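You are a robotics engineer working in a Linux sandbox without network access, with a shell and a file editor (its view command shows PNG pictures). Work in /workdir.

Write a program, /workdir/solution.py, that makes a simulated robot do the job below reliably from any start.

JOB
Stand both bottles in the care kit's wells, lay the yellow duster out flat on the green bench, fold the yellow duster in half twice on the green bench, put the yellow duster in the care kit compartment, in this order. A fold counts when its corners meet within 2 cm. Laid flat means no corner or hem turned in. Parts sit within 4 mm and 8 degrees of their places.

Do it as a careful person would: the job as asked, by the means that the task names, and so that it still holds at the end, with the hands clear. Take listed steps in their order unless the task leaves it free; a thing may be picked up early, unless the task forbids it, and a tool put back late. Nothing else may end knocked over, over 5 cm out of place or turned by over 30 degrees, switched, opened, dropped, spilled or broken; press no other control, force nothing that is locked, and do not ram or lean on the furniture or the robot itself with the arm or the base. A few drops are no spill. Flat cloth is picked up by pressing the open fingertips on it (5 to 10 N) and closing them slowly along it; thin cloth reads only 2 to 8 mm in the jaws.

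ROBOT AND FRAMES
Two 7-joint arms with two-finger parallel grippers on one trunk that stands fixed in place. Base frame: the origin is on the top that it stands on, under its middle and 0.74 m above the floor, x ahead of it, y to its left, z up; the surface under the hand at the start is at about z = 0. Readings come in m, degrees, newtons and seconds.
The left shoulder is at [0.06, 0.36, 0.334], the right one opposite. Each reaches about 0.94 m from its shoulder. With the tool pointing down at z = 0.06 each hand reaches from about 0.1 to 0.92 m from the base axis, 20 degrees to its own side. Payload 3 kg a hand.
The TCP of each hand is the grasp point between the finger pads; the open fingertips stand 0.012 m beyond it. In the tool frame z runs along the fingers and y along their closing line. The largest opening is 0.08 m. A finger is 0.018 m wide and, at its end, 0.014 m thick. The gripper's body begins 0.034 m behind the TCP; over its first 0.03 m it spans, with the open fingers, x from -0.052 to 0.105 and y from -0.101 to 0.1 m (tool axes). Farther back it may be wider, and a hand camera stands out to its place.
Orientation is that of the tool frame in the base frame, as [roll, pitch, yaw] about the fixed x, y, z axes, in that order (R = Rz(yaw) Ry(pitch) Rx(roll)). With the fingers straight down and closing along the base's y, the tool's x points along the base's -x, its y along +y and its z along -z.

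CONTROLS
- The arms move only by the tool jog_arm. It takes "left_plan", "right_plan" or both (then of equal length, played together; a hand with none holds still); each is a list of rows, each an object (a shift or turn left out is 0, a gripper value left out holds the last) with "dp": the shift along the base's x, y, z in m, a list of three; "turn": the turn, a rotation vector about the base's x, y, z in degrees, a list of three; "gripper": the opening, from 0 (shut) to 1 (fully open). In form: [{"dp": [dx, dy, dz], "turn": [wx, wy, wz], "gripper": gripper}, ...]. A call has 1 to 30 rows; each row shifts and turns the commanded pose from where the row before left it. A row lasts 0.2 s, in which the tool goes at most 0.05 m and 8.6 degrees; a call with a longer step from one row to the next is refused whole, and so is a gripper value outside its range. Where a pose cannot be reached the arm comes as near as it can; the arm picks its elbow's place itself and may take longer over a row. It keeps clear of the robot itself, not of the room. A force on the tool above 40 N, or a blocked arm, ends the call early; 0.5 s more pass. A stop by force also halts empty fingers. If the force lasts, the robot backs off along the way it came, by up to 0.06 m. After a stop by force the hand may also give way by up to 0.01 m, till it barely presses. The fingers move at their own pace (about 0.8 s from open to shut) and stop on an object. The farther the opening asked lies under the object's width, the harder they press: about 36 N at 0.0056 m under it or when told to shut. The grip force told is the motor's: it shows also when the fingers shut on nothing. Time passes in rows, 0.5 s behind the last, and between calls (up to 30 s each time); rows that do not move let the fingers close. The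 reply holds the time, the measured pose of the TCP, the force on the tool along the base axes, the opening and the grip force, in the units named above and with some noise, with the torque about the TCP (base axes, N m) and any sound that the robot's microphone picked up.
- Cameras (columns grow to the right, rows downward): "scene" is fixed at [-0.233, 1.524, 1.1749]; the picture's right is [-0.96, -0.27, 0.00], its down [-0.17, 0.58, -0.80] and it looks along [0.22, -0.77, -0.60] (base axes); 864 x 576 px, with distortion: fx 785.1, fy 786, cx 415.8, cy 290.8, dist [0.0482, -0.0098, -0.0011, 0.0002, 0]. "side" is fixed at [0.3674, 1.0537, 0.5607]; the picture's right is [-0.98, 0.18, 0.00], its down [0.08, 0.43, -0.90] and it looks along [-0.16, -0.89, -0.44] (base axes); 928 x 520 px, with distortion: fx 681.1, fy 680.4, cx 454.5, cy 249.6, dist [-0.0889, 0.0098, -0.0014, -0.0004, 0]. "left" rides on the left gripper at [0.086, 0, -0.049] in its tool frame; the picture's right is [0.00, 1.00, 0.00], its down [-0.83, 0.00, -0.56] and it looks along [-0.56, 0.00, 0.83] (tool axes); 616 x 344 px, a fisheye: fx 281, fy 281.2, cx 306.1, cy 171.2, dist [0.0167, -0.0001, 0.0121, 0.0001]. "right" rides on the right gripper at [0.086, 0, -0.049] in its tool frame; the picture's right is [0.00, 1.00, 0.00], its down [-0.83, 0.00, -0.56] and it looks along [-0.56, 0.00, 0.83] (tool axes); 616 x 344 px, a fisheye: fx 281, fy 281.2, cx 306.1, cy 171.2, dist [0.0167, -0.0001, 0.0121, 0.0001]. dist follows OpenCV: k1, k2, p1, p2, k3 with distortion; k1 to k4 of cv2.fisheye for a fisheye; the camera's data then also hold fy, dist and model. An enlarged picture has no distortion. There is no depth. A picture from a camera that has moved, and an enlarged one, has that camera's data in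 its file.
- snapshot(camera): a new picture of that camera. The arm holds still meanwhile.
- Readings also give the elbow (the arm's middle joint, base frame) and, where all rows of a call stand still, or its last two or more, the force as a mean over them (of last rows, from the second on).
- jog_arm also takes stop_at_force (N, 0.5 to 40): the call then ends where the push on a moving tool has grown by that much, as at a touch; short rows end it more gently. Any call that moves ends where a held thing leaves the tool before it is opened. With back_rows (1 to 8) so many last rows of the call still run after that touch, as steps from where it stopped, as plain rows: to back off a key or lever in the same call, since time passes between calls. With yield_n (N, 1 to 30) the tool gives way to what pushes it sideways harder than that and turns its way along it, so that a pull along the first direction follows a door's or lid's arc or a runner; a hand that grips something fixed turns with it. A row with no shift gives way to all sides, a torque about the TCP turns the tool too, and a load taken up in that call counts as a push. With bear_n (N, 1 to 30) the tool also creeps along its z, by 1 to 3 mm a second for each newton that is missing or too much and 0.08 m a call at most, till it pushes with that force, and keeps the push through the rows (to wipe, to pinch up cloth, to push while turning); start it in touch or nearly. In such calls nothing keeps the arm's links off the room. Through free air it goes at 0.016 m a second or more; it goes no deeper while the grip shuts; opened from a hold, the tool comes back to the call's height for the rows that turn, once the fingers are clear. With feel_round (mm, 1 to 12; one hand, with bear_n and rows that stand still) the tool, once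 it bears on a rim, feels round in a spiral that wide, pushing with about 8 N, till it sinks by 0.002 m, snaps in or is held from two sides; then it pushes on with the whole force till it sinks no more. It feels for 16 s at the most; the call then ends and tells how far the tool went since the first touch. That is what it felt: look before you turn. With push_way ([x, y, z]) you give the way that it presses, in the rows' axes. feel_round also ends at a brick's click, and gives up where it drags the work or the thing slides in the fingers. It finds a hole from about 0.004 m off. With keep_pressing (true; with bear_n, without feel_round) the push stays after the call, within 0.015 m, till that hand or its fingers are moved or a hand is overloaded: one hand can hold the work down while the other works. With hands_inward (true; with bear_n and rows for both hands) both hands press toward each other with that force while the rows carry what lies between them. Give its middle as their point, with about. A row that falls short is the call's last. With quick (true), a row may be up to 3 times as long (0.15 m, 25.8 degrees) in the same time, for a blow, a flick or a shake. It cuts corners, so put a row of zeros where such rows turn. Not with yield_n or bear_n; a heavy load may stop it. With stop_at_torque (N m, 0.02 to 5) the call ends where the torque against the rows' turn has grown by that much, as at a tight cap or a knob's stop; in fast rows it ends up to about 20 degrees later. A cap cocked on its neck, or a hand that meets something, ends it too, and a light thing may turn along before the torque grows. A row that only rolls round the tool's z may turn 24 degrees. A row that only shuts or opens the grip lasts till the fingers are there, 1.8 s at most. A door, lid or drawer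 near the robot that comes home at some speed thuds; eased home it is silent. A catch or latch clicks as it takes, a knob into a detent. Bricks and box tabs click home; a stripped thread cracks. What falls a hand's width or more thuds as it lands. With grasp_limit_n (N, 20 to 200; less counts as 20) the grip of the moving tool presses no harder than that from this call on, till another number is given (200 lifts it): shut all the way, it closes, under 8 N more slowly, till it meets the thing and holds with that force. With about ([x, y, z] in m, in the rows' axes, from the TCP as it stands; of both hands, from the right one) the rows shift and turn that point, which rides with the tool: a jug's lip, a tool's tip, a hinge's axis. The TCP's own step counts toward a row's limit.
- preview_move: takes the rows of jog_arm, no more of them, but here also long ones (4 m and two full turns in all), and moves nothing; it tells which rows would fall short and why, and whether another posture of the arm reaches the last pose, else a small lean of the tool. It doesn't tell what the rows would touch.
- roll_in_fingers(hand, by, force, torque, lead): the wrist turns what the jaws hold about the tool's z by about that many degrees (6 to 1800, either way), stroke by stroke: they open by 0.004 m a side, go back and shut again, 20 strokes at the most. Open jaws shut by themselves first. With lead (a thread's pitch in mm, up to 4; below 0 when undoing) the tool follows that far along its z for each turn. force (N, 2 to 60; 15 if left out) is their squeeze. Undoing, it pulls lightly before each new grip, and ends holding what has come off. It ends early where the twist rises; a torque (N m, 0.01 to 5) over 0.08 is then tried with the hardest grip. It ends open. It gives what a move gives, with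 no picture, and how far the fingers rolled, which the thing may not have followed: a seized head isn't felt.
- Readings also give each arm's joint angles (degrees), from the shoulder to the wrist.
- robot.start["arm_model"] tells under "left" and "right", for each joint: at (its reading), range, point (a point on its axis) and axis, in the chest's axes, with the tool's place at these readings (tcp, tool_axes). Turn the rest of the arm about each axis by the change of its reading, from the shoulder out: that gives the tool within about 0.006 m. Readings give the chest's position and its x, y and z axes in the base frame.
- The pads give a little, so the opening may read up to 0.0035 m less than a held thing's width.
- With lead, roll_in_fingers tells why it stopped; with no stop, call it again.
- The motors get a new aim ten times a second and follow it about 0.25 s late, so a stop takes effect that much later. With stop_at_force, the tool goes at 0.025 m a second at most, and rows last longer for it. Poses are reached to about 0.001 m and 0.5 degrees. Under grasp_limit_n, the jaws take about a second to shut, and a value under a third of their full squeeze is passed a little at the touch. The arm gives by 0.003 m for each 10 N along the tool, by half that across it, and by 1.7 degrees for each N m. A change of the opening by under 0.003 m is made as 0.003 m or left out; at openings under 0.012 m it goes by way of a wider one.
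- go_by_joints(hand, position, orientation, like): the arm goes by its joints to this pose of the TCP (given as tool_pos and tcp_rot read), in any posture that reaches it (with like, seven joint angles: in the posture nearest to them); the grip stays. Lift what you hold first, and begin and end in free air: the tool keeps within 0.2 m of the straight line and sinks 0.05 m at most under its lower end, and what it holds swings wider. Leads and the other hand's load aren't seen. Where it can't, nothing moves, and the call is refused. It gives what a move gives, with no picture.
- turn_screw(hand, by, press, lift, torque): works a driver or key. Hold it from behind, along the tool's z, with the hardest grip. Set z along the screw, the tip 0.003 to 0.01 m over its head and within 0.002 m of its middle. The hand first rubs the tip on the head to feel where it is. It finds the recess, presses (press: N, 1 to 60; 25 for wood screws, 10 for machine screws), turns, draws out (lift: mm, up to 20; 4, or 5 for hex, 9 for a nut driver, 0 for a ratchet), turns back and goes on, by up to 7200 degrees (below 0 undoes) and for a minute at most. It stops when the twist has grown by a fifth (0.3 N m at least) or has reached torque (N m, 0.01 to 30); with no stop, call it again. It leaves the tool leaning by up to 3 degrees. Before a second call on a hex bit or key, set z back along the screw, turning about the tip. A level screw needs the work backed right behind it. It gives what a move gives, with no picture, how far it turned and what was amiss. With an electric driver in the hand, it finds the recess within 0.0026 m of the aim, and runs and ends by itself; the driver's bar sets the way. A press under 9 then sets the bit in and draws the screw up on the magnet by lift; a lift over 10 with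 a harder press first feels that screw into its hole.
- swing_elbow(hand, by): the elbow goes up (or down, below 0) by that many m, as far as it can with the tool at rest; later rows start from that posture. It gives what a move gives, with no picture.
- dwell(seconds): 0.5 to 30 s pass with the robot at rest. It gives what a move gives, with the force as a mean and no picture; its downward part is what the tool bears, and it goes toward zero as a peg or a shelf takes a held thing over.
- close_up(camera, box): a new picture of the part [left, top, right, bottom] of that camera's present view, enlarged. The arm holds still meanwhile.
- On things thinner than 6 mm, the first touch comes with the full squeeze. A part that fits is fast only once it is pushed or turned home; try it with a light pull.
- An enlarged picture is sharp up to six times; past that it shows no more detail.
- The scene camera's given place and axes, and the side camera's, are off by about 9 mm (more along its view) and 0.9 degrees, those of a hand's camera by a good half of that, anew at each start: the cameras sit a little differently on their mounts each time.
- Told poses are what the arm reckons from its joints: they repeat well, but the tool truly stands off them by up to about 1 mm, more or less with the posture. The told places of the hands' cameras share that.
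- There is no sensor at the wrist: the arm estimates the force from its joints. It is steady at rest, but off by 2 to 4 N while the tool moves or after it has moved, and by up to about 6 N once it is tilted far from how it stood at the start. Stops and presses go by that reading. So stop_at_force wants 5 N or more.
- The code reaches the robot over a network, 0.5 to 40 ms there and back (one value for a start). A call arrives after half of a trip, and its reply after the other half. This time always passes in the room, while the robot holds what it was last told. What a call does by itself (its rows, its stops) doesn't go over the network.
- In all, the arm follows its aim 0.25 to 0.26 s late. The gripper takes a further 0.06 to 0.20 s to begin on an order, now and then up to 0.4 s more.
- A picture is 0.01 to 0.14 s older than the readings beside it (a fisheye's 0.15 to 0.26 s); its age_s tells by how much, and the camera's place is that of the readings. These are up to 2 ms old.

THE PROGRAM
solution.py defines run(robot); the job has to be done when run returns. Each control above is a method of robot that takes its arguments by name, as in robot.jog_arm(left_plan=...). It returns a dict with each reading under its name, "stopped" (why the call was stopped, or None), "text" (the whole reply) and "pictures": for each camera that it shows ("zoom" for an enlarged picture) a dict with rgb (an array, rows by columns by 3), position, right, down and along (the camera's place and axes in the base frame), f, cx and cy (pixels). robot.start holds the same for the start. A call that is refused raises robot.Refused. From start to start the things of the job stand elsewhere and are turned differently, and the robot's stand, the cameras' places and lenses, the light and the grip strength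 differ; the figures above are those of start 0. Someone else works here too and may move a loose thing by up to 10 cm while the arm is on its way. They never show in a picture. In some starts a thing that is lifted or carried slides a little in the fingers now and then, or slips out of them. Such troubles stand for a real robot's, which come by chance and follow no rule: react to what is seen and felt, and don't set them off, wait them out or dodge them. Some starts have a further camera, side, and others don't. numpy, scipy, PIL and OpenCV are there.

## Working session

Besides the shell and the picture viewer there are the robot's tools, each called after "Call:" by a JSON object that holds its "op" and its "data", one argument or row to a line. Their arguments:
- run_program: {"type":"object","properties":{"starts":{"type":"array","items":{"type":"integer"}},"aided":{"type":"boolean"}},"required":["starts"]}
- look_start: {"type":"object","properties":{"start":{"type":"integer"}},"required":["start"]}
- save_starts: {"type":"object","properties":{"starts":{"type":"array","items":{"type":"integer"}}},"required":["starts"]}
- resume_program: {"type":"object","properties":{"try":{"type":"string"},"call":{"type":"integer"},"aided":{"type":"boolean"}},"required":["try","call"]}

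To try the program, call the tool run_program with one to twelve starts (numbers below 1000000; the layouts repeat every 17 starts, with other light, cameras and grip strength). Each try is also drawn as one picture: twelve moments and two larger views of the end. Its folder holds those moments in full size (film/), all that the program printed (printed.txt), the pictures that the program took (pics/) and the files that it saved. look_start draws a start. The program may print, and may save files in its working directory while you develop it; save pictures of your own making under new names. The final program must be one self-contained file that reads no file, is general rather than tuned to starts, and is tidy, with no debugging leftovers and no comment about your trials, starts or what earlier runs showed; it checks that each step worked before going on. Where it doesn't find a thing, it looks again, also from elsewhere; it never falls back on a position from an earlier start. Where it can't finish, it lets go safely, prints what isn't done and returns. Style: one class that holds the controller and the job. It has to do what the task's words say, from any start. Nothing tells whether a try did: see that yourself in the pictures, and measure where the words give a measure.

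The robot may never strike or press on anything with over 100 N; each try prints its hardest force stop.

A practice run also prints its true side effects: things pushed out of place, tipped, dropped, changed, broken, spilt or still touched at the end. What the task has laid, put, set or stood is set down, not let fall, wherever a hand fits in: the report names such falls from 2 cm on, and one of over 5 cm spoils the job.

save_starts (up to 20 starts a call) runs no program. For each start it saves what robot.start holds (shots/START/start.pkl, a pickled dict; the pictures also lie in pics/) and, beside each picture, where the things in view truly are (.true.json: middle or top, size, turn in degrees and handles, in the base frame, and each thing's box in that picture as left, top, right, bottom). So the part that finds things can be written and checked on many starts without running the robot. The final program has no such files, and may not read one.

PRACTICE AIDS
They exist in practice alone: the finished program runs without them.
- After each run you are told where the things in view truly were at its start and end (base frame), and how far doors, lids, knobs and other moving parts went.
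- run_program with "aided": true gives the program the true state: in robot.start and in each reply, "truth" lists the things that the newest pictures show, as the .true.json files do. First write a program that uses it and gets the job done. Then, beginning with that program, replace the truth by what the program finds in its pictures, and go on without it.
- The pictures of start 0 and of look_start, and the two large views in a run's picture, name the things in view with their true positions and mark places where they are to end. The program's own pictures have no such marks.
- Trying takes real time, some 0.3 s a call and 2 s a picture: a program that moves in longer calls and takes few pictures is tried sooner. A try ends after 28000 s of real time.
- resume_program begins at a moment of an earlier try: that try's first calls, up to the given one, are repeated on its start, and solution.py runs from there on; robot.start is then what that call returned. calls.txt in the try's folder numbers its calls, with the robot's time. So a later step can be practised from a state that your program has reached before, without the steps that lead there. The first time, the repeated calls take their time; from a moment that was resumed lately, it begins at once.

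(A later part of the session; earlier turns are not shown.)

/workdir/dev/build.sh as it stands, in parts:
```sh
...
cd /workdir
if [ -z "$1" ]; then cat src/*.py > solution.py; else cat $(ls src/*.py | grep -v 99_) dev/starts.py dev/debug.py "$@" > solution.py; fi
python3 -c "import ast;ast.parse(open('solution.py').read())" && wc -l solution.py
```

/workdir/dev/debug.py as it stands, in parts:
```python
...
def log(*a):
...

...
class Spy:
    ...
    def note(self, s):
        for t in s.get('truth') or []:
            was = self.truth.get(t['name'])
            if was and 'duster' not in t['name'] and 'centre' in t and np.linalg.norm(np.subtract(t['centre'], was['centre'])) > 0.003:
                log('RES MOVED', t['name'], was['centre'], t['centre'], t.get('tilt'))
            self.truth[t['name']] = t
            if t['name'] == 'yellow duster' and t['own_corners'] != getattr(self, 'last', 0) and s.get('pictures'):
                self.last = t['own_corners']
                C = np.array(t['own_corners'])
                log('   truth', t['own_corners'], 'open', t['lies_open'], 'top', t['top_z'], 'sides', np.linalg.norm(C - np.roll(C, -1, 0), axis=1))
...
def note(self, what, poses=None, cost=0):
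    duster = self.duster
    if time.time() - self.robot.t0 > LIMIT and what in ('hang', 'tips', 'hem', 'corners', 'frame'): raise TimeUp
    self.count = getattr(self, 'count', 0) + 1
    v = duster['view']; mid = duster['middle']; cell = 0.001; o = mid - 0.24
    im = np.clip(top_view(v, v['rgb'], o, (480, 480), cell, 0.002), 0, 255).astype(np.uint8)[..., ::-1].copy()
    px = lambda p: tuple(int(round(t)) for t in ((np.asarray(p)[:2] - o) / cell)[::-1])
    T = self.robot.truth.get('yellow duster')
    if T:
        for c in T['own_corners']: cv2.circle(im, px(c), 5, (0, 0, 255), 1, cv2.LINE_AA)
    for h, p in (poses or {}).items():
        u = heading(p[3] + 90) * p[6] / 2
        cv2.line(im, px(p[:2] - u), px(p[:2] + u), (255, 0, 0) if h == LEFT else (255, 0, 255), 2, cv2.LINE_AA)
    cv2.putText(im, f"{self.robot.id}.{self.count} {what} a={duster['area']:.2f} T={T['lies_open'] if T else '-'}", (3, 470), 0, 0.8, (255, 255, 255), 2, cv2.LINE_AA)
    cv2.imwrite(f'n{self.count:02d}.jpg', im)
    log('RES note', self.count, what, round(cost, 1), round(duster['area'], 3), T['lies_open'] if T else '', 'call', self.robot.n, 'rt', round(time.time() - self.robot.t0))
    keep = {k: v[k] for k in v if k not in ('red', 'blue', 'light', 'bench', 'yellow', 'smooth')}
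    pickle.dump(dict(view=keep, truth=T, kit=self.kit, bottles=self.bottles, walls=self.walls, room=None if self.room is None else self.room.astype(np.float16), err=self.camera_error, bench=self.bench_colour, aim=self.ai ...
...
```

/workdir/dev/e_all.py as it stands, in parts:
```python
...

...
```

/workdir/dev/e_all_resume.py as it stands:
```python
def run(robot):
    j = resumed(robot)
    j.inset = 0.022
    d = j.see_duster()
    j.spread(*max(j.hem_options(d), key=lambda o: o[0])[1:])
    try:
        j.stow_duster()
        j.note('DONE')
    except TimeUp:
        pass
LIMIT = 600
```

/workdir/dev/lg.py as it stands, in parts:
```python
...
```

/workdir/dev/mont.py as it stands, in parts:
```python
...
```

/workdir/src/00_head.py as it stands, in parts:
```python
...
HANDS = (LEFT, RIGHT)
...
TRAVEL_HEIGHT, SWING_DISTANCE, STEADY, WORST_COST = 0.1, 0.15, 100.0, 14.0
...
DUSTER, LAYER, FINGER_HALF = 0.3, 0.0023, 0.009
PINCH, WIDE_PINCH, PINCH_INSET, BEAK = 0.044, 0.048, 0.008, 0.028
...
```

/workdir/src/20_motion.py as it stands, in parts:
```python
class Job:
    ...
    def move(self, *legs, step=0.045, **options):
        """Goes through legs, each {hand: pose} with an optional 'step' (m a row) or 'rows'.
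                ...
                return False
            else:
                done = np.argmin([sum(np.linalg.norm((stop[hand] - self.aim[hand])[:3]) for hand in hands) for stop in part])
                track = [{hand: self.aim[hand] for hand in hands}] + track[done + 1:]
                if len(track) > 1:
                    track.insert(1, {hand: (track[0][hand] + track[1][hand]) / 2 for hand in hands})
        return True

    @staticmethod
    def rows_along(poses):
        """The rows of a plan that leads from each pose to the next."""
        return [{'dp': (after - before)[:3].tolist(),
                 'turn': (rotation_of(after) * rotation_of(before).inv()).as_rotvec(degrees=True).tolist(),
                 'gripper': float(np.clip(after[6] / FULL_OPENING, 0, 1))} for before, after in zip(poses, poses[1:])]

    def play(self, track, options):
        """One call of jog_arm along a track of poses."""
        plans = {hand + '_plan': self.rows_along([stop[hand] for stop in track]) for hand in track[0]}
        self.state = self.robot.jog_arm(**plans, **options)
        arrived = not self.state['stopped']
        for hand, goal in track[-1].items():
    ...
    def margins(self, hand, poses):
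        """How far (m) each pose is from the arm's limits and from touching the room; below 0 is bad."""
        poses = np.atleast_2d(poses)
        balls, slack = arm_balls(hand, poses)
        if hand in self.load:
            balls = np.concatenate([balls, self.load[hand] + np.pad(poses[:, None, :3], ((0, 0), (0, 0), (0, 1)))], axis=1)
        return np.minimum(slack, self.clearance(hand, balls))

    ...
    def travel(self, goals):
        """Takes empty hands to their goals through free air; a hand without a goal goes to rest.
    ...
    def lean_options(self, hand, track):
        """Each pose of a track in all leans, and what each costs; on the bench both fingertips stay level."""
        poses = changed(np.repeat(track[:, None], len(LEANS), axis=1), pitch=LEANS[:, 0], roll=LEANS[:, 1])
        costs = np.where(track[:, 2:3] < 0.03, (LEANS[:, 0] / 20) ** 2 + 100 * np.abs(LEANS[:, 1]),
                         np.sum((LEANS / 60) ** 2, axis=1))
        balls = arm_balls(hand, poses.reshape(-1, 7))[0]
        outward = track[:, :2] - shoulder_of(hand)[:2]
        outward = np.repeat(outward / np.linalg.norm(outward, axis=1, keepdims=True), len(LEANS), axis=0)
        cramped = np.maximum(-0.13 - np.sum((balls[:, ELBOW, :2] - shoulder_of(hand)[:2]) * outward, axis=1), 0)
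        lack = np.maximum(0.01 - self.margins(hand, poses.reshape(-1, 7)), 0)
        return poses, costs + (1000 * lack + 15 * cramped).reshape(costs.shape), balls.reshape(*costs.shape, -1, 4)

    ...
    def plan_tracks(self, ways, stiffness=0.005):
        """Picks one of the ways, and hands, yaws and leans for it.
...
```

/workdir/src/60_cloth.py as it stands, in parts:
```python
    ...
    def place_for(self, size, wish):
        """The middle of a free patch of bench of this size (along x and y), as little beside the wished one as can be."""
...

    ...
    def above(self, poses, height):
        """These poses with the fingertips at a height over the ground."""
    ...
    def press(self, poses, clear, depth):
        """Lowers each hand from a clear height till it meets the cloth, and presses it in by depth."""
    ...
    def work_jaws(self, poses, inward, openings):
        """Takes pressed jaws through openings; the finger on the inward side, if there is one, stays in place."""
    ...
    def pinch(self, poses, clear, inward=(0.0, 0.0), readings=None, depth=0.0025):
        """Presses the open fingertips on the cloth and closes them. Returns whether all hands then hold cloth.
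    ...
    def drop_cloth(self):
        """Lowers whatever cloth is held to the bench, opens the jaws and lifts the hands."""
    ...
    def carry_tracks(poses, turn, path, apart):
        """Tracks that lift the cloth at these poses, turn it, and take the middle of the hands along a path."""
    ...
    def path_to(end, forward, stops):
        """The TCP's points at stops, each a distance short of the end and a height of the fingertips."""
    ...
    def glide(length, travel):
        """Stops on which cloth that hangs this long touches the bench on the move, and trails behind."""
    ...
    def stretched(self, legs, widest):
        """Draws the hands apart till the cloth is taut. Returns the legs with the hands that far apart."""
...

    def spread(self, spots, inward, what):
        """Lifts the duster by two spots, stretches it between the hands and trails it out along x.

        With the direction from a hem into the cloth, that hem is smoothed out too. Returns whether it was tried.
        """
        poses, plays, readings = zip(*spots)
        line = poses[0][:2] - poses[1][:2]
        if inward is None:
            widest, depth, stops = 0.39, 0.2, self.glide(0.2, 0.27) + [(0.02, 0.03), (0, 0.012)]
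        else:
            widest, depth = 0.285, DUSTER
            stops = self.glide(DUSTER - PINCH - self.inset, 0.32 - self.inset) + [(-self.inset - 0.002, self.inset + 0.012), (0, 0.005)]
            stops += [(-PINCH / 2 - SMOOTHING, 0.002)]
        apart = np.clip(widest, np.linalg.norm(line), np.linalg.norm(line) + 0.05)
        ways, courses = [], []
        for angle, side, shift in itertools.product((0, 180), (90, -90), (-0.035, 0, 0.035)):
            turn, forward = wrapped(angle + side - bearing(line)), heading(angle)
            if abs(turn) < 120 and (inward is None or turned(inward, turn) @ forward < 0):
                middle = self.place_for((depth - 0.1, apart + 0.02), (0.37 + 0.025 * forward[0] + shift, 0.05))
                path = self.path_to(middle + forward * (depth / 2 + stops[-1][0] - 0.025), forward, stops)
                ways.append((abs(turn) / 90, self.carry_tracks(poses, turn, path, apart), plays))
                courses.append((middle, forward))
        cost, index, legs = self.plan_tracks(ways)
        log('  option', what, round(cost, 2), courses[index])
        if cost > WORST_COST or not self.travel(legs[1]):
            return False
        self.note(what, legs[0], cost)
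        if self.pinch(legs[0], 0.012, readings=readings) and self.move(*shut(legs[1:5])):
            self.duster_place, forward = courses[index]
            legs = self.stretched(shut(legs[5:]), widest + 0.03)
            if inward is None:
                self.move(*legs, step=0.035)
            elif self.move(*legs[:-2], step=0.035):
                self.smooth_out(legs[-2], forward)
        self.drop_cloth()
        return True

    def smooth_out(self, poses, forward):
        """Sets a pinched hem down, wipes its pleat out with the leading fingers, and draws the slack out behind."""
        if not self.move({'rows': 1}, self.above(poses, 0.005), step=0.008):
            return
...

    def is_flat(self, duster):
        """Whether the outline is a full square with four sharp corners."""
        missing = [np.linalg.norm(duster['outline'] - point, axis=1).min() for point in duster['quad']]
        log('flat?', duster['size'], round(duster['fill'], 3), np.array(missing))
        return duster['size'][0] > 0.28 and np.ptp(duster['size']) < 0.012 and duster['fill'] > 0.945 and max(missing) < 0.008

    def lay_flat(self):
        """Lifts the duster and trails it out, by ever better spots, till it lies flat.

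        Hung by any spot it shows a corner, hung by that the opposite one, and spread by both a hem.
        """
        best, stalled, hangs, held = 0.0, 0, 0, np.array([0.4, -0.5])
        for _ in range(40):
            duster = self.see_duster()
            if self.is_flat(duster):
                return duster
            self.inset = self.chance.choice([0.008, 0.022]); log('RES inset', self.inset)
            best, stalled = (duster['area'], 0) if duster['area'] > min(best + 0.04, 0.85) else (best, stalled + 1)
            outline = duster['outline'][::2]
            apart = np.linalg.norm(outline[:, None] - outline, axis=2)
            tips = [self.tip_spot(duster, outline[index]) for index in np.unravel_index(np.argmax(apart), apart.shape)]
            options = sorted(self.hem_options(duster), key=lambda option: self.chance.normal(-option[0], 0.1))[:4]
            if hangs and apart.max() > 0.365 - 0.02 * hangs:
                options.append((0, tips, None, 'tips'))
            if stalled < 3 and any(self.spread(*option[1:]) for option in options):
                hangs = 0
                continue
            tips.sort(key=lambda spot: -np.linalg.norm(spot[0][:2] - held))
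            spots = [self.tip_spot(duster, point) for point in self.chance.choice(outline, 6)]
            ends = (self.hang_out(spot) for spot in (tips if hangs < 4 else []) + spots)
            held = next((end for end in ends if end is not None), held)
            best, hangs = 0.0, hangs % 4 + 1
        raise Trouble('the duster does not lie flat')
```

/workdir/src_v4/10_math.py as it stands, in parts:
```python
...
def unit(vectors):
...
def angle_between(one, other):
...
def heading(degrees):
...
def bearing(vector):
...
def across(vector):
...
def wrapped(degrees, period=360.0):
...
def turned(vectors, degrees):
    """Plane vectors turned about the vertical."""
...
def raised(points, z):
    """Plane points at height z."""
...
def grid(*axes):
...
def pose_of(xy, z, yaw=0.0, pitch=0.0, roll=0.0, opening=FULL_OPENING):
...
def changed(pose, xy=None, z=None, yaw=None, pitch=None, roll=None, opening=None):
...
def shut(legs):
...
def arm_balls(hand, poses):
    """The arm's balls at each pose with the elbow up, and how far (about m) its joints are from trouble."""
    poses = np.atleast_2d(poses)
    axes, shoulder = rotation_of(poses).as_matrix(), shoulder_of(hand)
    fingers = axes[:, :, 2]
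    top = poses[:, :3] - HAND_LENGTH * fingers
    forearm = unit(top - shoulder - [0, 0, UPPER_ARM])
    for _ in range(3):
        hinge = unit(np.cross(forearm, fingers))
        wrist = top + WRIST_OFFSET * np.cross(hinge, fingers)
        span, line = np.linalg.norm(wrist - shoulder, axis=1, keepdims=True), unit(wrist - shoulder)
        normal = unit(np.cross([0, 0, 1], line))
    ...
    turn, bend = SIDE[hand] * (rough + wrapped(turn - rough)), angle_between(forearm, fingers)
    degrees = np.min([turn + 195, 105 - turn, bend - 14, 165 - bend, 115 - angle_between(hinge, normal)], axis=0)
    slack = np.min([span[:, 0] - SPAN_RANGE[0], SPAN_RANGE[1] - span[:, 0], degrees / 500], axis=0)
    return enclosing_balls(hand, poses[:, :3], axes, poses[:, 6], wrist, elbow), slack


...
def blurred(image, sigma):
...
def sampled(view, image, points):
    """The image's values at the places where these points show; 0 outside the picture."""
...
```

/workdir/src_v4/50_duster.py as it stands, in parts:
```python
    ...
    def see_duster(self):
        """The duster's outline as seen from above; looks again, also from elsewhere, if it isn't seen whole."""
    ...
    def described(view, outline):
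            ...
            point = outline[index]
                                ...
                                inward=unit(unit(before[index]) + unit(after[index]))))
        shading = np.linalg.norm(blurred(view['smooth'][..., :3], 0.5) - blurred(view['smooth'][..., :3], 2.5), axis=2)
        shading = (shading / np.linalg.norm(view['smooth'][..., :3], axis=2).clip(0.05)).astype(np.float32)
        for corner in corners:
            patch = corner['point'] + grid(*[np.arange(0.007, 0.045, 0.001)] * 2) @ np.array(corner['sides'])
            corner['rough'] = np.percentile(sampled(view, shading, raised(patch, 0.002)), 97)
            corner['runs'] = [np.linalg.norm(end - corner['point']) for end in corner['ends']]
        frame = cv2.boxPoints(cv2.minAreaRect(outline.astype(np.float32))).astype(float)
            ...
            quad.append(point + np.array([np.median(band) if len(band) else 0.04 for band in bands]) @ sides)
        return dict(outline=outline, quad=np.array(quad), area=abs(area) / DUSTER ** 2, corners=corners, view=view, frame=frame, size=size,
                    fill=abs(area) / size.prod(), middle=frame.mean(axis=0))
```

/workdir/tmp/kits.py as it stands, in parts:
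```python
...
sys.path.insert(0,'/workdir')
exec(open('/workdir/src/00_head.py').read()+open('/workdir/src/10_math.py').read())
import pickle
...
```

```bash
cd /workdir && python3 dev/lg.py 'runs/062_start*' 'RES|!!|option|flat\?' 210 | grep -v MOVED | grep -v "changed by as much"; rm -f tmp/a.png; python3 dev/mont.py 5 300 'runs/062_start13/[gn]*.jpg'
```

```text
=== 062_start13
 option corners 9.96 (([0.38, 0.05]), ([-1., 0.]))
RES note 1 corners 10.0 1.099 1.0 call 6 rt 13
 !! row 1 (left hand): F> 40 N [] q=[35.9, 14.5, 1.8, 161.8, 117.6, 17.4, -170.6] [44.6, 19.9, 6.6, 149.9, -30.1, 29.7, -9.5]
 !! row 1 (left hand): F> 40 N [] q=[35.9, 14.5, 1.8, 161.8, 117.7, 17.3, -170.7] [44.6, 20.0, 6.6, 149.8, -30.1, 29.7, -9.6]
RES pinch 0 {'left': (0.0021, 45.5, ([ 0.285, 0.208, -91.219, -20. , 0.044])), 'right': (0.0021, 45.5, ([ 0.284, -0.088, 89.527, 20. , 0.044]))}
RES stretch 0.296 0.296 [0.4, -5.0, 0.4] [1.5, 2.1, 0.3]
flat? [0.287 0.32 ] 0.911 [0.006 0.001 0.002 0.003]
RES inset 0.022
 option corners 5.52 (([0.395, 0.05 ]), ([1., 0.]))
RES note 2 corners 5.5 0.93 0.85 call 29 rt 121
RES pinch 0 {'right': (0.0028, 9.9, ([ 0.495, -0.067, 96.052, 10. , 0.044])), 'left': (0.0028, 8.9, ([ 0.468, 0.228, -84.41 , 20. , 0.044]))}
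RES stretch 0.296 0.297 [0.4, -2.4, 0.1] [0.7, 0.2, 0.2]
flat? [0.256 0.321] 0.975 [0.001 0.002 0.004 0.003]
RES inset 0.022
 option corners 4.52 (([0.395, 0.05 ]), ([1., 0.]))
RES note 3 corners 4.5 0.893 0.81 call 54 rt 284
 !! row 3 (left hand): the held thing left the tool [] q=[20.6, 29.0, -1.2, 132.8, -22.7, 23.2, -47.5] [28.5, 32.8, 0.3, 127.5, -0.8, 19.4, -63.3]
RES pinch 0 {'left': (0.0, 31.0, ([ 0.526, 0.199, -88.554, 10. , 0.044])), 'right': (0.0023, 44.7, ([ 0.53 , -0.101, 93.155, 0. , 0.044]))}
RES pinch 1 {'left': (0.0, 34.7, ([ 0.526, 0.199, -88.554, 10. , 0.051]))}
RES pinch 2 {'left': (0.0, 35.2, ([ 0.526, 0.199, -88.554, 10. , 0.058]))}
flat? [0.256 0.319] 0.971 [0.003 0.005 0.004 0.002]
RES inset 0.008
 option corners 20.13 (([0.345, 0.05 ]), ([-1., 0.]))
 option frame 17.91 (([0.395, 0.05 ]), ([1., 0.]))
 option frame 19.52 (([0.345, 0.05 ]), ([-1., 0.]))
 option frame 5.67 (([0.395, 0.05 ]), ([1., 0.]))
RES note 4 frame 5.7 0.884 0.8 call 85 rt 518
RES pinch 0 {'right': (0.0039, 16.2, ([ 0.545, -0.095, 88.693, 20. , 0.044])), 'left': (0.0085, 30.1, ([ 0.549, 0.193, -91.307, 10. , 0.044]))}
RES stretch 0.288 0.291 [0.8, -3.8, 0.6] [0.2, 2.1, -0.1]
flat? [0.263 0.325] 0.947 [0.002 0.002 0.007 0.001]
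RES inset 0.022
 option corners 9.81 (([0.38, 0.05]), ([-1., 0.]))
```

View /workdir/tmp/a.png

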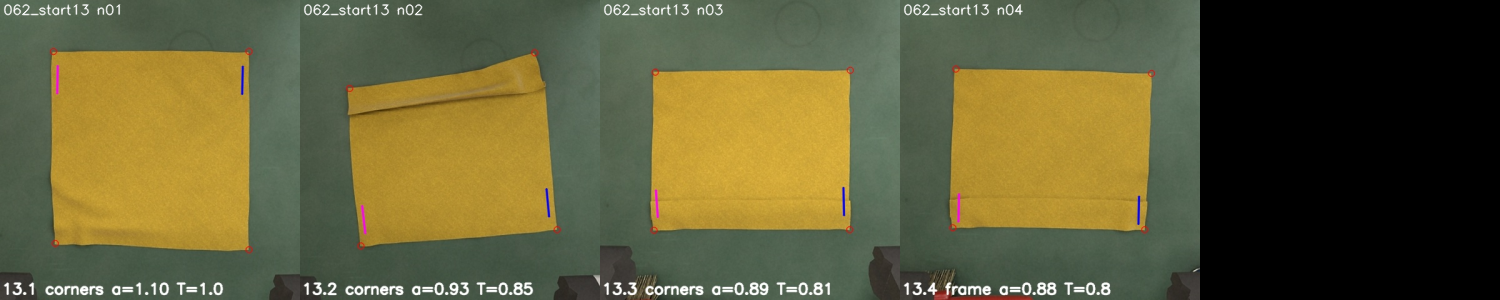

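```bash
cd /workdir && grep -vE "MOVED|truth" runs/062_start13/log.txt | sed -n 8,48p | cut -c1-260
```

```text
  #5 go_by_joints rt=12 t=325.6
   swing left [  0.285   0.208   0.1   -91.219  10.     18.      0.044] [ 33.58   -5.601   0.    165.323   1.767  40.853 -59.188] [30.3, -5.7, 3.5, 165.5, 2.4, 40.6, -59.7] [ 0.    -0.     0.    -0.057 -0.241 -0.171  0.036] None
  #6 jog_arm rt=13 t=326.8 | l1 [0.285, 0.2079, 0.1002] F=[-0.8, 1.2, 1.2] o=0.0439 g=0.0 | r1 [0.2835, -0.0884, 0.1003] F=[1.3, -0.7, 0.5] o=0.0439 g=0.0
RES note 1 corners 10.0 1.099 1.0 call 6 rt 13
  #7 jog_arm rt=15 t=328.6 | l5 [0.2848, 0.2079, 0.0251] F=[-1.0, 0.6, -0.2] o=0.0439 g=0.1 | r5 [0.2837, -0.0878, 0.0253] F=[0.6, -3.0, 0.8] o=0.0439 g=0.0
  #8 jog_arm rt=19 t=330.2 | l5 [0.2847, 0.2078, 0.0162] F=[-0.7, 1.6, 1.5] o=0.0439 g=0.1
  !! stopped in row 5 (left hand): the force on the tool changed by as much as was asked; the commanded pose now lies on the row's line, as far along as the tool got [] q=[35.9, 14.8, 1.8, 161.6, 118.0, 17.5, -170.9] [44.3, 18.1, 7.1, 150.5, -28.9, 30.7, -10.7
  #9 jog_arm rt=24 t=332.0 | r5 [0.2843, -0.0871, 0.0163] F=[1.0, -2.1, 3.2] o=0.0439 g=0.1
  !! stopped in row 5 (right hand): the force on the tool changed by as much as was asked; the commanded pose now lies on the row's line, as far along as the tool got [] q=[35.9, 14.7, 1.8, 161.6, 117.9, 17.5, -170.9] [44.6, 19.9, 6.5, 149.8, -30.1, 29.7, -9.7
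touch {'left': np.float64(0.0027), 'right': np.float64(0.0026)}
  #10 jog_arm rt=28 t=333.3 | l1 [0.2846, 0.2084, 0.0176] F=[-0.1, 2.3, 1.7] o=0.0439 g=0.1 | r1 [0.283, -0.0873, 0.0163] F=[1.0, -0.3, 2.3] o=0.0439 g=0.1
  !! stopped in row 1 (left hand): the force on the tool passed its limit at 40 N (the readings are from after the stop); the commanded pose is now the measured one [] q=[35.9, 14.5, 1.8, 161.8, 117.6, 17.4, -170.6] [44.6, 19.9, 6.6, 149.9, -30.1, 29.7, -9.5]
  #11 jog_arm rt=30 t=334.2 | l6 [0.2846, 0.2089, 0.0173] F=[-0.8, 1.6, 1.7] o=0.034 g=0.1 | r6 [0.2835, -0.0869, 0.0162] F=[2.2, -0.6, 5.5] o=0.034 g=0.0
  !! stopped in row 1 (left hand): the force on the tool passed its limit at 40 N (the readings are from after the stop); the commanded pose is now the measured one [] q=[35.9, 14.5, 1.8, 161.8, 117.7, 17.3, -170.7] [44.6, 20.0, 6.6, 149.8, -30.1, 29.7, -9.6]
  #12 jog_arm rt=36 t=335.5 | l4 [0.2854, 0.2086, 0.0179] F=[-1.2, 0.9, 3.6] o=0.0021 g=45.5 | r4 [0.2837, -0.087, 0.0182] F=[1.4, -1.4, 2.3] o=0.0021 g=45.5
RES pinch 0 {'left': (0.0021, 45.5, array([  0.285,   0.208, -91.219, -20.   ,   0.044])), 'right': (0.0021, 45.5, array([ 0.284, -0.088, 89.527, 20.   ,  0.044]))}
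  #13 jog_arm rt=53 t=339.5 | l16 [0.6147, 0.1978, 0.2946] F=[0.5, -2.7, -0.3] o=0.0018 g=45.3 | r16 [0.6156, -0.0975, 0.2953] F=[1.1, -1.1, 0.4] o=0.0021 g=45.1
  #14 jog_arm rt=57 t=340.9 | l4 [0.6151, 0.1995, 0.2952] F=[0.4, -5.0, 0.4] o=0.0018 g=45.1 | r4 [0.614, -0.1005, 0.2961] F=[1.5, 2.1, 0.3] o=0.0021 g=44.7
  !! stopped in row 4 (right hand): the force on the tool changed by as much as was asked; the commanded pose now lies on the row's line, as far along as the tool got [] q=[25.9, 1.6, -7.3, 126.6, -23.0, 39.5, -56.3] [27.6, 6.1, -1.3, 121.4, -13.3, 36.9, -53.7
RES stretch 0.296 0.296 [0.4, -5.0, 0.4] [1.5, 2.1, 0.3]
  #15 jog_arm rt=70 t=344.5 | l15 [0.2928, 0.1986, 0.0451] F=[0.8, -3.3, -0.1] o=0.0018 g=45.4 | r15 [0.2936, -0.0979, 0.0462] F=[1.7, -0.2, 0.2] o=0.0021 g=45.0
  #16 jog_arm rt=78 t=346.2 | l6 [0.3171, 0.1981, 0.0191] F=[0.3, -5.9, 4.8] o=0.0018 g=45.2 | r6 [0.3175, -0.0974, 0.0192] F=[0.1, 3.5, 5.0] o=0.0021 g=45.3
  #17 jog_arm rt=81 t=346.9 | l1 [0.317, 0.1981, 0.0192] F=[0.6, -6.3, 4.7] o=0.0018 g=44.8 | r1 [0.3174, -0.0974, 0.0192] F=[0.1, 3.4, 4.9] o=0.0021 g=44.7
  #18 jog_arm rt=86 t=348.3 | l4 [0.3171, 0.1978, 0.0193] F=[0.1, -4.4, 1.3] o=0.0018 g=44.7
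  !! stopped in row 4 (left hand): the force on the tool changed by as much as was asked; the commanded pose now lies on the row's line, as far along as the tool got [] q=[34.1, 15.3, -1.4, 159.1, -46.1, 23.3, -12.9] [48.5, 20.0, -1.0, 148.6, -27.0, 28.7, -16.
  #19 jog_arm rt=91 t=349.8 | r4 [0.3166, -0.0957, 0.0189] F=[0.3, 1.4, 4.3] o=0.0021 g=45.1
  !! stopped in row 4 (right hand): the force on the tool changed by as much as was asked; the commanded pose now lies on the row's line, as far along as the tool got [] q=[34.1, 15.2, -1.4, 159.2, -46.2, 23.1, -12.9] [48.5, 20.2, -0.9, 148.4, -27.0, 28.7, -16
touch {'left': np.float64(0.0058), 'right': np.float64(0.0052)}
  #20 jog_arm rt=93 t=350.5 | l1 [0.3174, 0.1974, 0.0183] F=[0.5, -4.6, 2.7] o=0.0018 g=44.9 | r1 [0.3174, -0.0974, 0.0185] F=[0.3, 3.3, 5.5] o=0.0021 g=45.7
  #21 jog_arm rt=99 t=352.0 | l5 [0.2942, 0.1982, 0.0175] F=[0.9, 0.1, 0.6] o=0.046 g=0.0 | r5 [0.295, -0.1002, 0.0161] F=[0.1, -2.9, 0.4] o=0.0462 g=0.0
  #22 jog_arm rt=107 t=355.1 | l12 [0.2537, 0.2008, 0.0995] F=[-0.4, 0.2, 0.6] o=0.046 g=0.0 | r12 [0.2543, -0.1023, 0.0997] F=[1.6, -0.7, -0.3] o=0.0462 g=0.0
  #23 go_by_joints rt=110 t=357.6
   swing right [ 0.5  -0.37  0.3   0.   10.    0.    0.08] [ -1.213 -10.642  -0.    133.722  -0.232  66.916  -1.106] [0.2, -10.6, -1.4, 133.6, -0.5, 67.2, -0.7] [-0.     0.     0.    -0.2    0.2    0.    -0.034] None
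  #24 go_by_joints rt=112 t=360.1
   swing left [ 0.42   0.05   0.378  0.    26.     0.     0.08 ] [ 34.46   -1.115   0.    111.24   14.367  91.729  32.105] [31.9, -1.2, 2.5, 111.3, 14.4, 91.5, 32.1] [ 0.    -0.    -0.     0.023 -0.2    0.093 -0.034] None
  #25 jog_arm rt=113 t=361.2 | l1 [0.4202, 0.0497, 0.3778] F=[0.1, 1.3, 0.8] o=0.0798 g=0.0 | r1 [0.4999, -0.3702, 0.2997] F=[-1.7, -1.9, 0.1] o=0.08 g=0.0
  #26 close_up rt=114 t=None
flat? [0.287 0.32 ] 0.911 [0.006 0.001 0.002 0.003]
RES inset 0.022
  option corners 5.52 (array([0.395, 0.05 ]), array([1., 0.]))
  #27 go_by_joints rt=118 t=364.8
```

```bash
cd /workdir && python3 - <<'EOF'
s=open('src/60_cloth.py').read()
a=s.index("    def spread(self"); b=s.index("    @staticmethod\n    def merit")
s=s[:a]+'''    def spread(self, spots, inward, what):
        """Lifts the duster by two spots, stretches it between the hands and trails it out along x.

        For a hem, inward is the direction from it into the cloth. Returns whether it was tried.
        """
        poses, plays, readings = zip(*spots)
        line = poses[0][:2] - poses[1][:2]
        if inward is None:
            widest, ahead, stops = 0.39, 0.09, self.glide(0.2, 0.27) + [(0.02, 0.03), (0, 0.012)]
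        else:
            widest, ahead = 0.285, 0.05 - self.inset
            stops = self.glide(DUSTER - PINCH - self.inset, 0.295 - self.inset)
            stops += [(-self.inset - 0.002, self.inset + 0.012), (0, 0.005)]
        apart = np.clip(widest, np.linalg.norm(line), np.linalg.norm(line) + 0.05)
        ways, courses = [], []
        for angle, side, shift in itertools.product((0, 180), (90, -90), (0, -0.035)):
            turn, forward = wrapped(angle + side - bearing(line)), heading(angle)
            if abs(turn) < 120 and (inward is None or turned(inward, turn) @ forward < 0):
                middle = self.place_for((0.24, apart + 0.02), (0.39 + 0.01 * forward[0] + shift, 0.02))
                path = self.path_to(middle + ahead * forward, forward, stops)
                ways.append((abs(turn) / 90 - 30 * shift, self.carry_tracks(poses, turn, path, apart), plays))
                courses.append((middle, forward))
        cost, index, legs = self.plan_tracks(ways)
        log('  option', what, round(cost, 2), courses[index])
        if cost > WORST_COST or not self.travel(legs[1]):
            return False
        self.note(what, legs[0], cost)
        if self.pinch(legs[0], 0.012, readings=readings) and self.move(*shut(legs[1:5])):
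            self.duster_place, forward = courses[index]
            legs = self.stretched(shut(legs[5:]), widest + 0.03)
            if self.move(*legs[:-1], {'rows': 1}, {**self.above(legs[-1], stops[-1][1]), 'step': 0.008}, step=0.035) and inward is not None:
                self.work_jaws(self.press(legs[-1], 0.005, 0.002), -forward,
                               {hand: np.linspace(0, self.pinch_width[hand] + 0.002, 4)[1:] for hand in HANDS})
        self.drop_cloth()
        return True

    def tug(self, duster, second):
        """Presses the fingertips on the most pleated hem, or on the one opposite, and draws it outward.

        Returns whether it was tried.
        """
        hems = [np.roll(duster['quad'], -index, axis=0) for index in range(4)]
        depths = np.array([np.linalg.norm(hem[2:].mean(axis=0) - hem[:2].mean(axis=0)) for hem in hems])
        shares = grid(np.linspace(0.05, 0.95, 30), np.linspace(0.04, 0.4, 90))
        pleats = [np.mean(self.shading_at(duster, hem[0] + shares @ (hem[[1, 3]] - hem[0])) ** 2) for hem in hems]
        index = (np.argmax(pleats * np.exp(-depths / 0.006)) + 2 * second) % 4
        along = unit(hems[index][1] - hems[index][0])
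        outward, way = -across(along), max(depths.max(), DUSTER) - depths[index] + 0.035
        tracks = [np.array([pose_of(corner + 0.04 * side * along + (gone - 0.008) * outward, 0.014, bearing(outward), opening=0.05)
                            for gone in (0, way)]) for corner, side in zip(hems[index], (1, -1))]
        cost, _, legs = self.plan_tracks([(0, tracks, [0, 0])], STEADY)
        log('  option tug', round(cost, 2), depths, np.array(pleats) * 1e4, way)
        if cost > 3 * WORST_COST or not self.travel(self.above(legs[0], 0.04)):
            return False
        self.note('tug', legs[0], cost)
        pressed = self.press(legs[0], 0.01, 0.0012)
        self.move({hand: changed(pose, z=pressed[hand][2]) for hand, pose in legs[1].items()}, {'rows': 1}, step=0.015)
        self.drop_cloth()
        return True

'''+s[b:]
a=s.index("    def is_flat(self")
s=s[:a]+'''    def is_flat(self, duster):
        """Whether the outline is a full square with four sharp corners."""
        log('flat?', duster['size'], round(duster['fill'], 3), duster['missing'])
        return (duster['size'][0] > 0.28 and np.ptp(duster['size']) < 0.012 and duster['fill'] > 0.945
                and duster['missing'].max() < 0.008)

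    def lay_flat(self):
        """Lifts the duster and trails it out, by ever better spots, till it lies flat.

        Hung by any spot it shows a corner, hung by that the opposite one, and spread by both a hem.
        """
        best, stalled, hangs, tugs, held = 0.0, 0, 0, 0, np.array([0.4, -0.5])
        for _ in range(60):
            duster = self.see_duster()
            if self.is_flat(duster):
                return duster
            if duster['area'] > 0.68 and duster['fill'] > 0.84 and duster['missing'].max() < 0.011 and tugs < 2:
                tugs += 1
                if self.tug(duster, tugs == 2 and duster['area'] < best + 0.02):
                    best = duster['area']
                    continue
            tugs = 0
            self.inset = self.chance.choice([0.012, 0.028]); log('RES inset', self.inset)
            best, stalled = (duster['area'], 0) if duster['area'] > min(best + 0.04, 0.8) else (best, stalled + 1)
'''+s[s.index("            outline = duster['outline'][::2]"):]
open('src/60_cloth.py','w').write(s)

s=open('src/50_duster.py').read()
s=s.replace('''        shading = np.linalg.norm(blurred(view['smooth'][..., :3], 0.5) - blurred(view['smooth'][..., :3], 2.5), axis=2)
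        shading = (shading / np.linalg.norm(view['smooth'][..., :3], axis=2).clip(0.05)).astype(np.float32)
        for corner in corners:
            patch = corner['point'] + grid(*[np.arange(0.007, 0.045, 0.001)] * 2) @ np.array(corner['sides'])
            corner['rough'] = np.percentile(sampled(view, shading, raised(patch, 0.002)), 97)
''','''        shading = np.linalg.norm(blurred(view['smooth'][..., :3], 0.5) - blurred(view['smooth'][..., :3], 2.5), axis=2)
        view['shading'] = (shading / np.linalg.norm(view['smooth'][..., :3], axis=2).clip(0.05)).astype(np.float32)
        for corner in corners:
            patch = corner['point'] + grid(*[np.arange(0.007, 0.06, 0.001)] * 2) @ np.array(corner['sides'])
            corner['rough'] = np.percentile(sampled(view, view['shading'], raised(patch, 0.002)), 97)
''')
s=s.replace('''        return dict(outline=outline, quad=np.array(quad),''','''        missing = np.linalg.norm(outline[:, None] - quad, axis=2).min(axis=0)
        return dict(outline=outline, missing=missing, quad=np.array(quad),''')
s+='''
    @staticmethod
    def shading_at(duster, points):
        return sampled(duster['view'], duster['view']['shading'], raised(points, 0.002))
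'''
open('src/50_duster.py','w').write(s)

s=open('src/10_math.py').read()
s=s.replace('''    """The arm's balls at each pose with the elbow up, and how far (about m) its joints are from trouble."""''','''    """The arm's balls at each pose with the elbow up, how far (about m) its joints are from trouble,
    and by how many degrees its forearm is twisted."""''')
s=s.replace('''    degrees = np.min([turn + 195, 105 - turn, bend - 14, 165 - bend, 115 - angle_between(hinge, normal)], axis=0)''','''    twist = angle_between(hinge, normal)
    degrees = np.min([turn + 195, 105 - turn, bend - 14, 165 - bend, 115 - twist], axis=0)''')
s=s.replace("poses[:, 6], wrist, elbow), slack","poses[:, 6], wrist, elbow), slack, twist")
open('src/10_math.py','w').write(s)
s=open('src/20_motion.py').read()
s=s.replace("balls, slack = arm_balls(hand, poses)","balls, slack, _ = arm_balls(hand, poses)")
s=s.replace("        balls = arm_balls(hand, poses.reshape(-1, 7))[0]\n        outward","        balls, _, twist = arm_balls(hand, poses.reshape(-1, 7))\n        outward")
s=s.replace("        return poses, costs + (1000 * lack + 15 * cramped).reshape(costs.shape), balls","        strain = 1000 * lack + 15 * cramped + np.maximum(twist - 65, 0) / 12\n        return poses, costs + strain.reshape(costs.shape), balls")
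open('src/20_motion.py','w').write(s)
s=open('dev/debug.py').read()
s=s.replace("('red', 'blue', 'light', 'bench', 'yellow', 'smooth')","('red', 'blue', 'light', 'bench', 'yellow', 'smooth', 'shading')")
s=s.replace("if was and 'duster' not in t['name']","if was and any(k in t['name'] for k in ('kit', 'bottle', 'brush', ' tin'))")
open('dev/debug.py','w').write(s)
EOF
sed -i 's/j.inset = 0.022/j.inset = 0.028/; s/LIMIT = 600/LIMIT = 450/' dev/e_all_resume.py
dev/build.sh dev/state_flat.py dev/e_all.py dev/e_all_resume.py
```

```text
1790 solution.py
```

Call:
{"op": "resume_program", "data": {
  "try": "013_start13",
  "call": 176,
  "aided": true
}}

```text
start 13: the program ran to its end; ended at 496 s after 95 calls; force stops 0; side effects: none; picture: runs/063_start13/film.png
truly, at the start (base frame, m): wooden care kit middle [0.302, -0.543, 0.015], turned -167.0 degrees; white polish bottle middle [0.425, -0.246, 0.057], turned 151.0 degrees; yellow oil bottle middle [0.258, -0.317, 0.049], turned -66.0 degrees; yellow duster middle [0.426, 0.201, 0.023], its own corners [[0.376, 0.192, 0.001], [0.466, 0.11, 0.001], [0.397, 0.157, 0.022], [0.382, 0.324, 0.001]], 18% lying open; green bench top [0.338, -0.09, 0.0], turned 90.0 degrees; care kit compartment top [0.333, -0.536, 0.005], turned -167.0 degrees; hand brush middle [0.67, -0.11, 0.039], turned -86.0 degrees; small enamel tin middle [0.675, 0.3, 0.036], turned -120.0 degrees; wood stain tin middle [0.66, 0.41, 0.059], turned -80.0 degrees
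truly, at the end (base frame, m): wooden care kit middle [0.304, -0.544, 0.015], turned -167.0 degrees; white polish bottle middle [0.217, -0.612, 0.062], turned 151.0 degrees; yellow oil bottle middle [0.196, -0.52, 0.054], turned -76.0 degrees; yellow duster middle [0.324, 0.041, 0.004], its own corners [[0.309, -0.027, 0.012], [0.26, -0.033, 0.001], [0.258, -0.036, 0.005], [0.277, -0.033, 0.01]], 24% lying open; green bench top [0.338, -0.09, 0.0], turned 90.0 degrees; care kit compartment top [0.335, -0.537, 0.005], turned -167.0 degrees; hand brush middle [0.67, -0.11, 0.039], turned -86.0 degrees
```

```bash
cd /workdir && python3 dev/lg.py 'runs/063_start*' 'RES|!!|option|flat\?' 210 | grep -v MOVED | grep -v "changed by as much"; rm -f tmp/a.png; python3 dev/mont.py 4 400 'runs/063_start13/[gn]*.jpg'
```

```text
=== 063_start13
 option corners 4.69 (([0.4 , 0.02]), ([1., 0.]))
RES note 1 corners 4.7 1.104 1.0 call 6 rt 12
RES pinch 0 {'right': (0.0028, 8.7, ([ 0.499, -0.085, 93.894, 10. , 0.044])), 'left': (0.0028, 9.6, ([ 0.507, 0.208, -90.682, 10. , 0.044]))}
RES stretch 0.294 0.296 [0.9, -4.6, 0.8] [1.8, 4.2, 0.3]
flat? [0.257 0.321] 0.974 [0.002 0.005 0.002 0.001]
 option tug 13.33 [0.317 0.254 0.317 0.254] [1.203 1.392 1.14 1.149] 0.09813300672504985
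RES note 2 tug 13.3 0.893 0.81 call 30 rt 167
flat? [0.32 0.321] 0.974 [0.003 0.003 0.002 0.001]
RES note 3 fold1 3.0 1.113 1.0 call 40 rt 213
RES fold1 [0.43 0.03] [0. 1.]
RES pinch 0 {'left': (0.0023, 45.1, ([ 0.566, 0.02 , -3.744, 10. , 0.044])), 'right': (0.0023, 44.7, ([ 0.287, 0.038, -3.744, 10. , 0.044]))}
RES stretch 0.28 0.279 [-4.0, -0.1, -0.9] [4.0, -2.9, 2.3]
RES RESULT F1 d01 d23 d12 d30 d02 d13 [318. 317. 4. 5. 320. 316.] [0.163 0.323] 0.96
RES note 4 F1 0 0.562 0.51 call 60 rt 362
RES note 5 fold2 9.7 0.562 0.51 call 60 rt 362
RES pinch 0 {'left': (0.0035, 16.5, ([ 0.556, 0.08 , -92.79 , -18. , 0.048])), 'right': (0.0041, 45.3, ([ 0.553, -0.035, 87.366, -18. , 0.048]))}
RES before wipe [[0.339, -0.031, 0.008], [0.268, -0.036, 0.001], [0.266, -0.039, 0.003], [0.337, -0.036, 0.009]]
RES RESULT F2 d01 d23 d12 d30 d02 d13 [51. 20. 5. 33. 52. 19.] [0.147 0.162] 0.96
RES note 6 F2 0 0.254 0.24 call 91 rt 523
flat? [0.149 0.162] 0.954 [0.001 0.004 0.003 0.003]
RES inset 0.028
```

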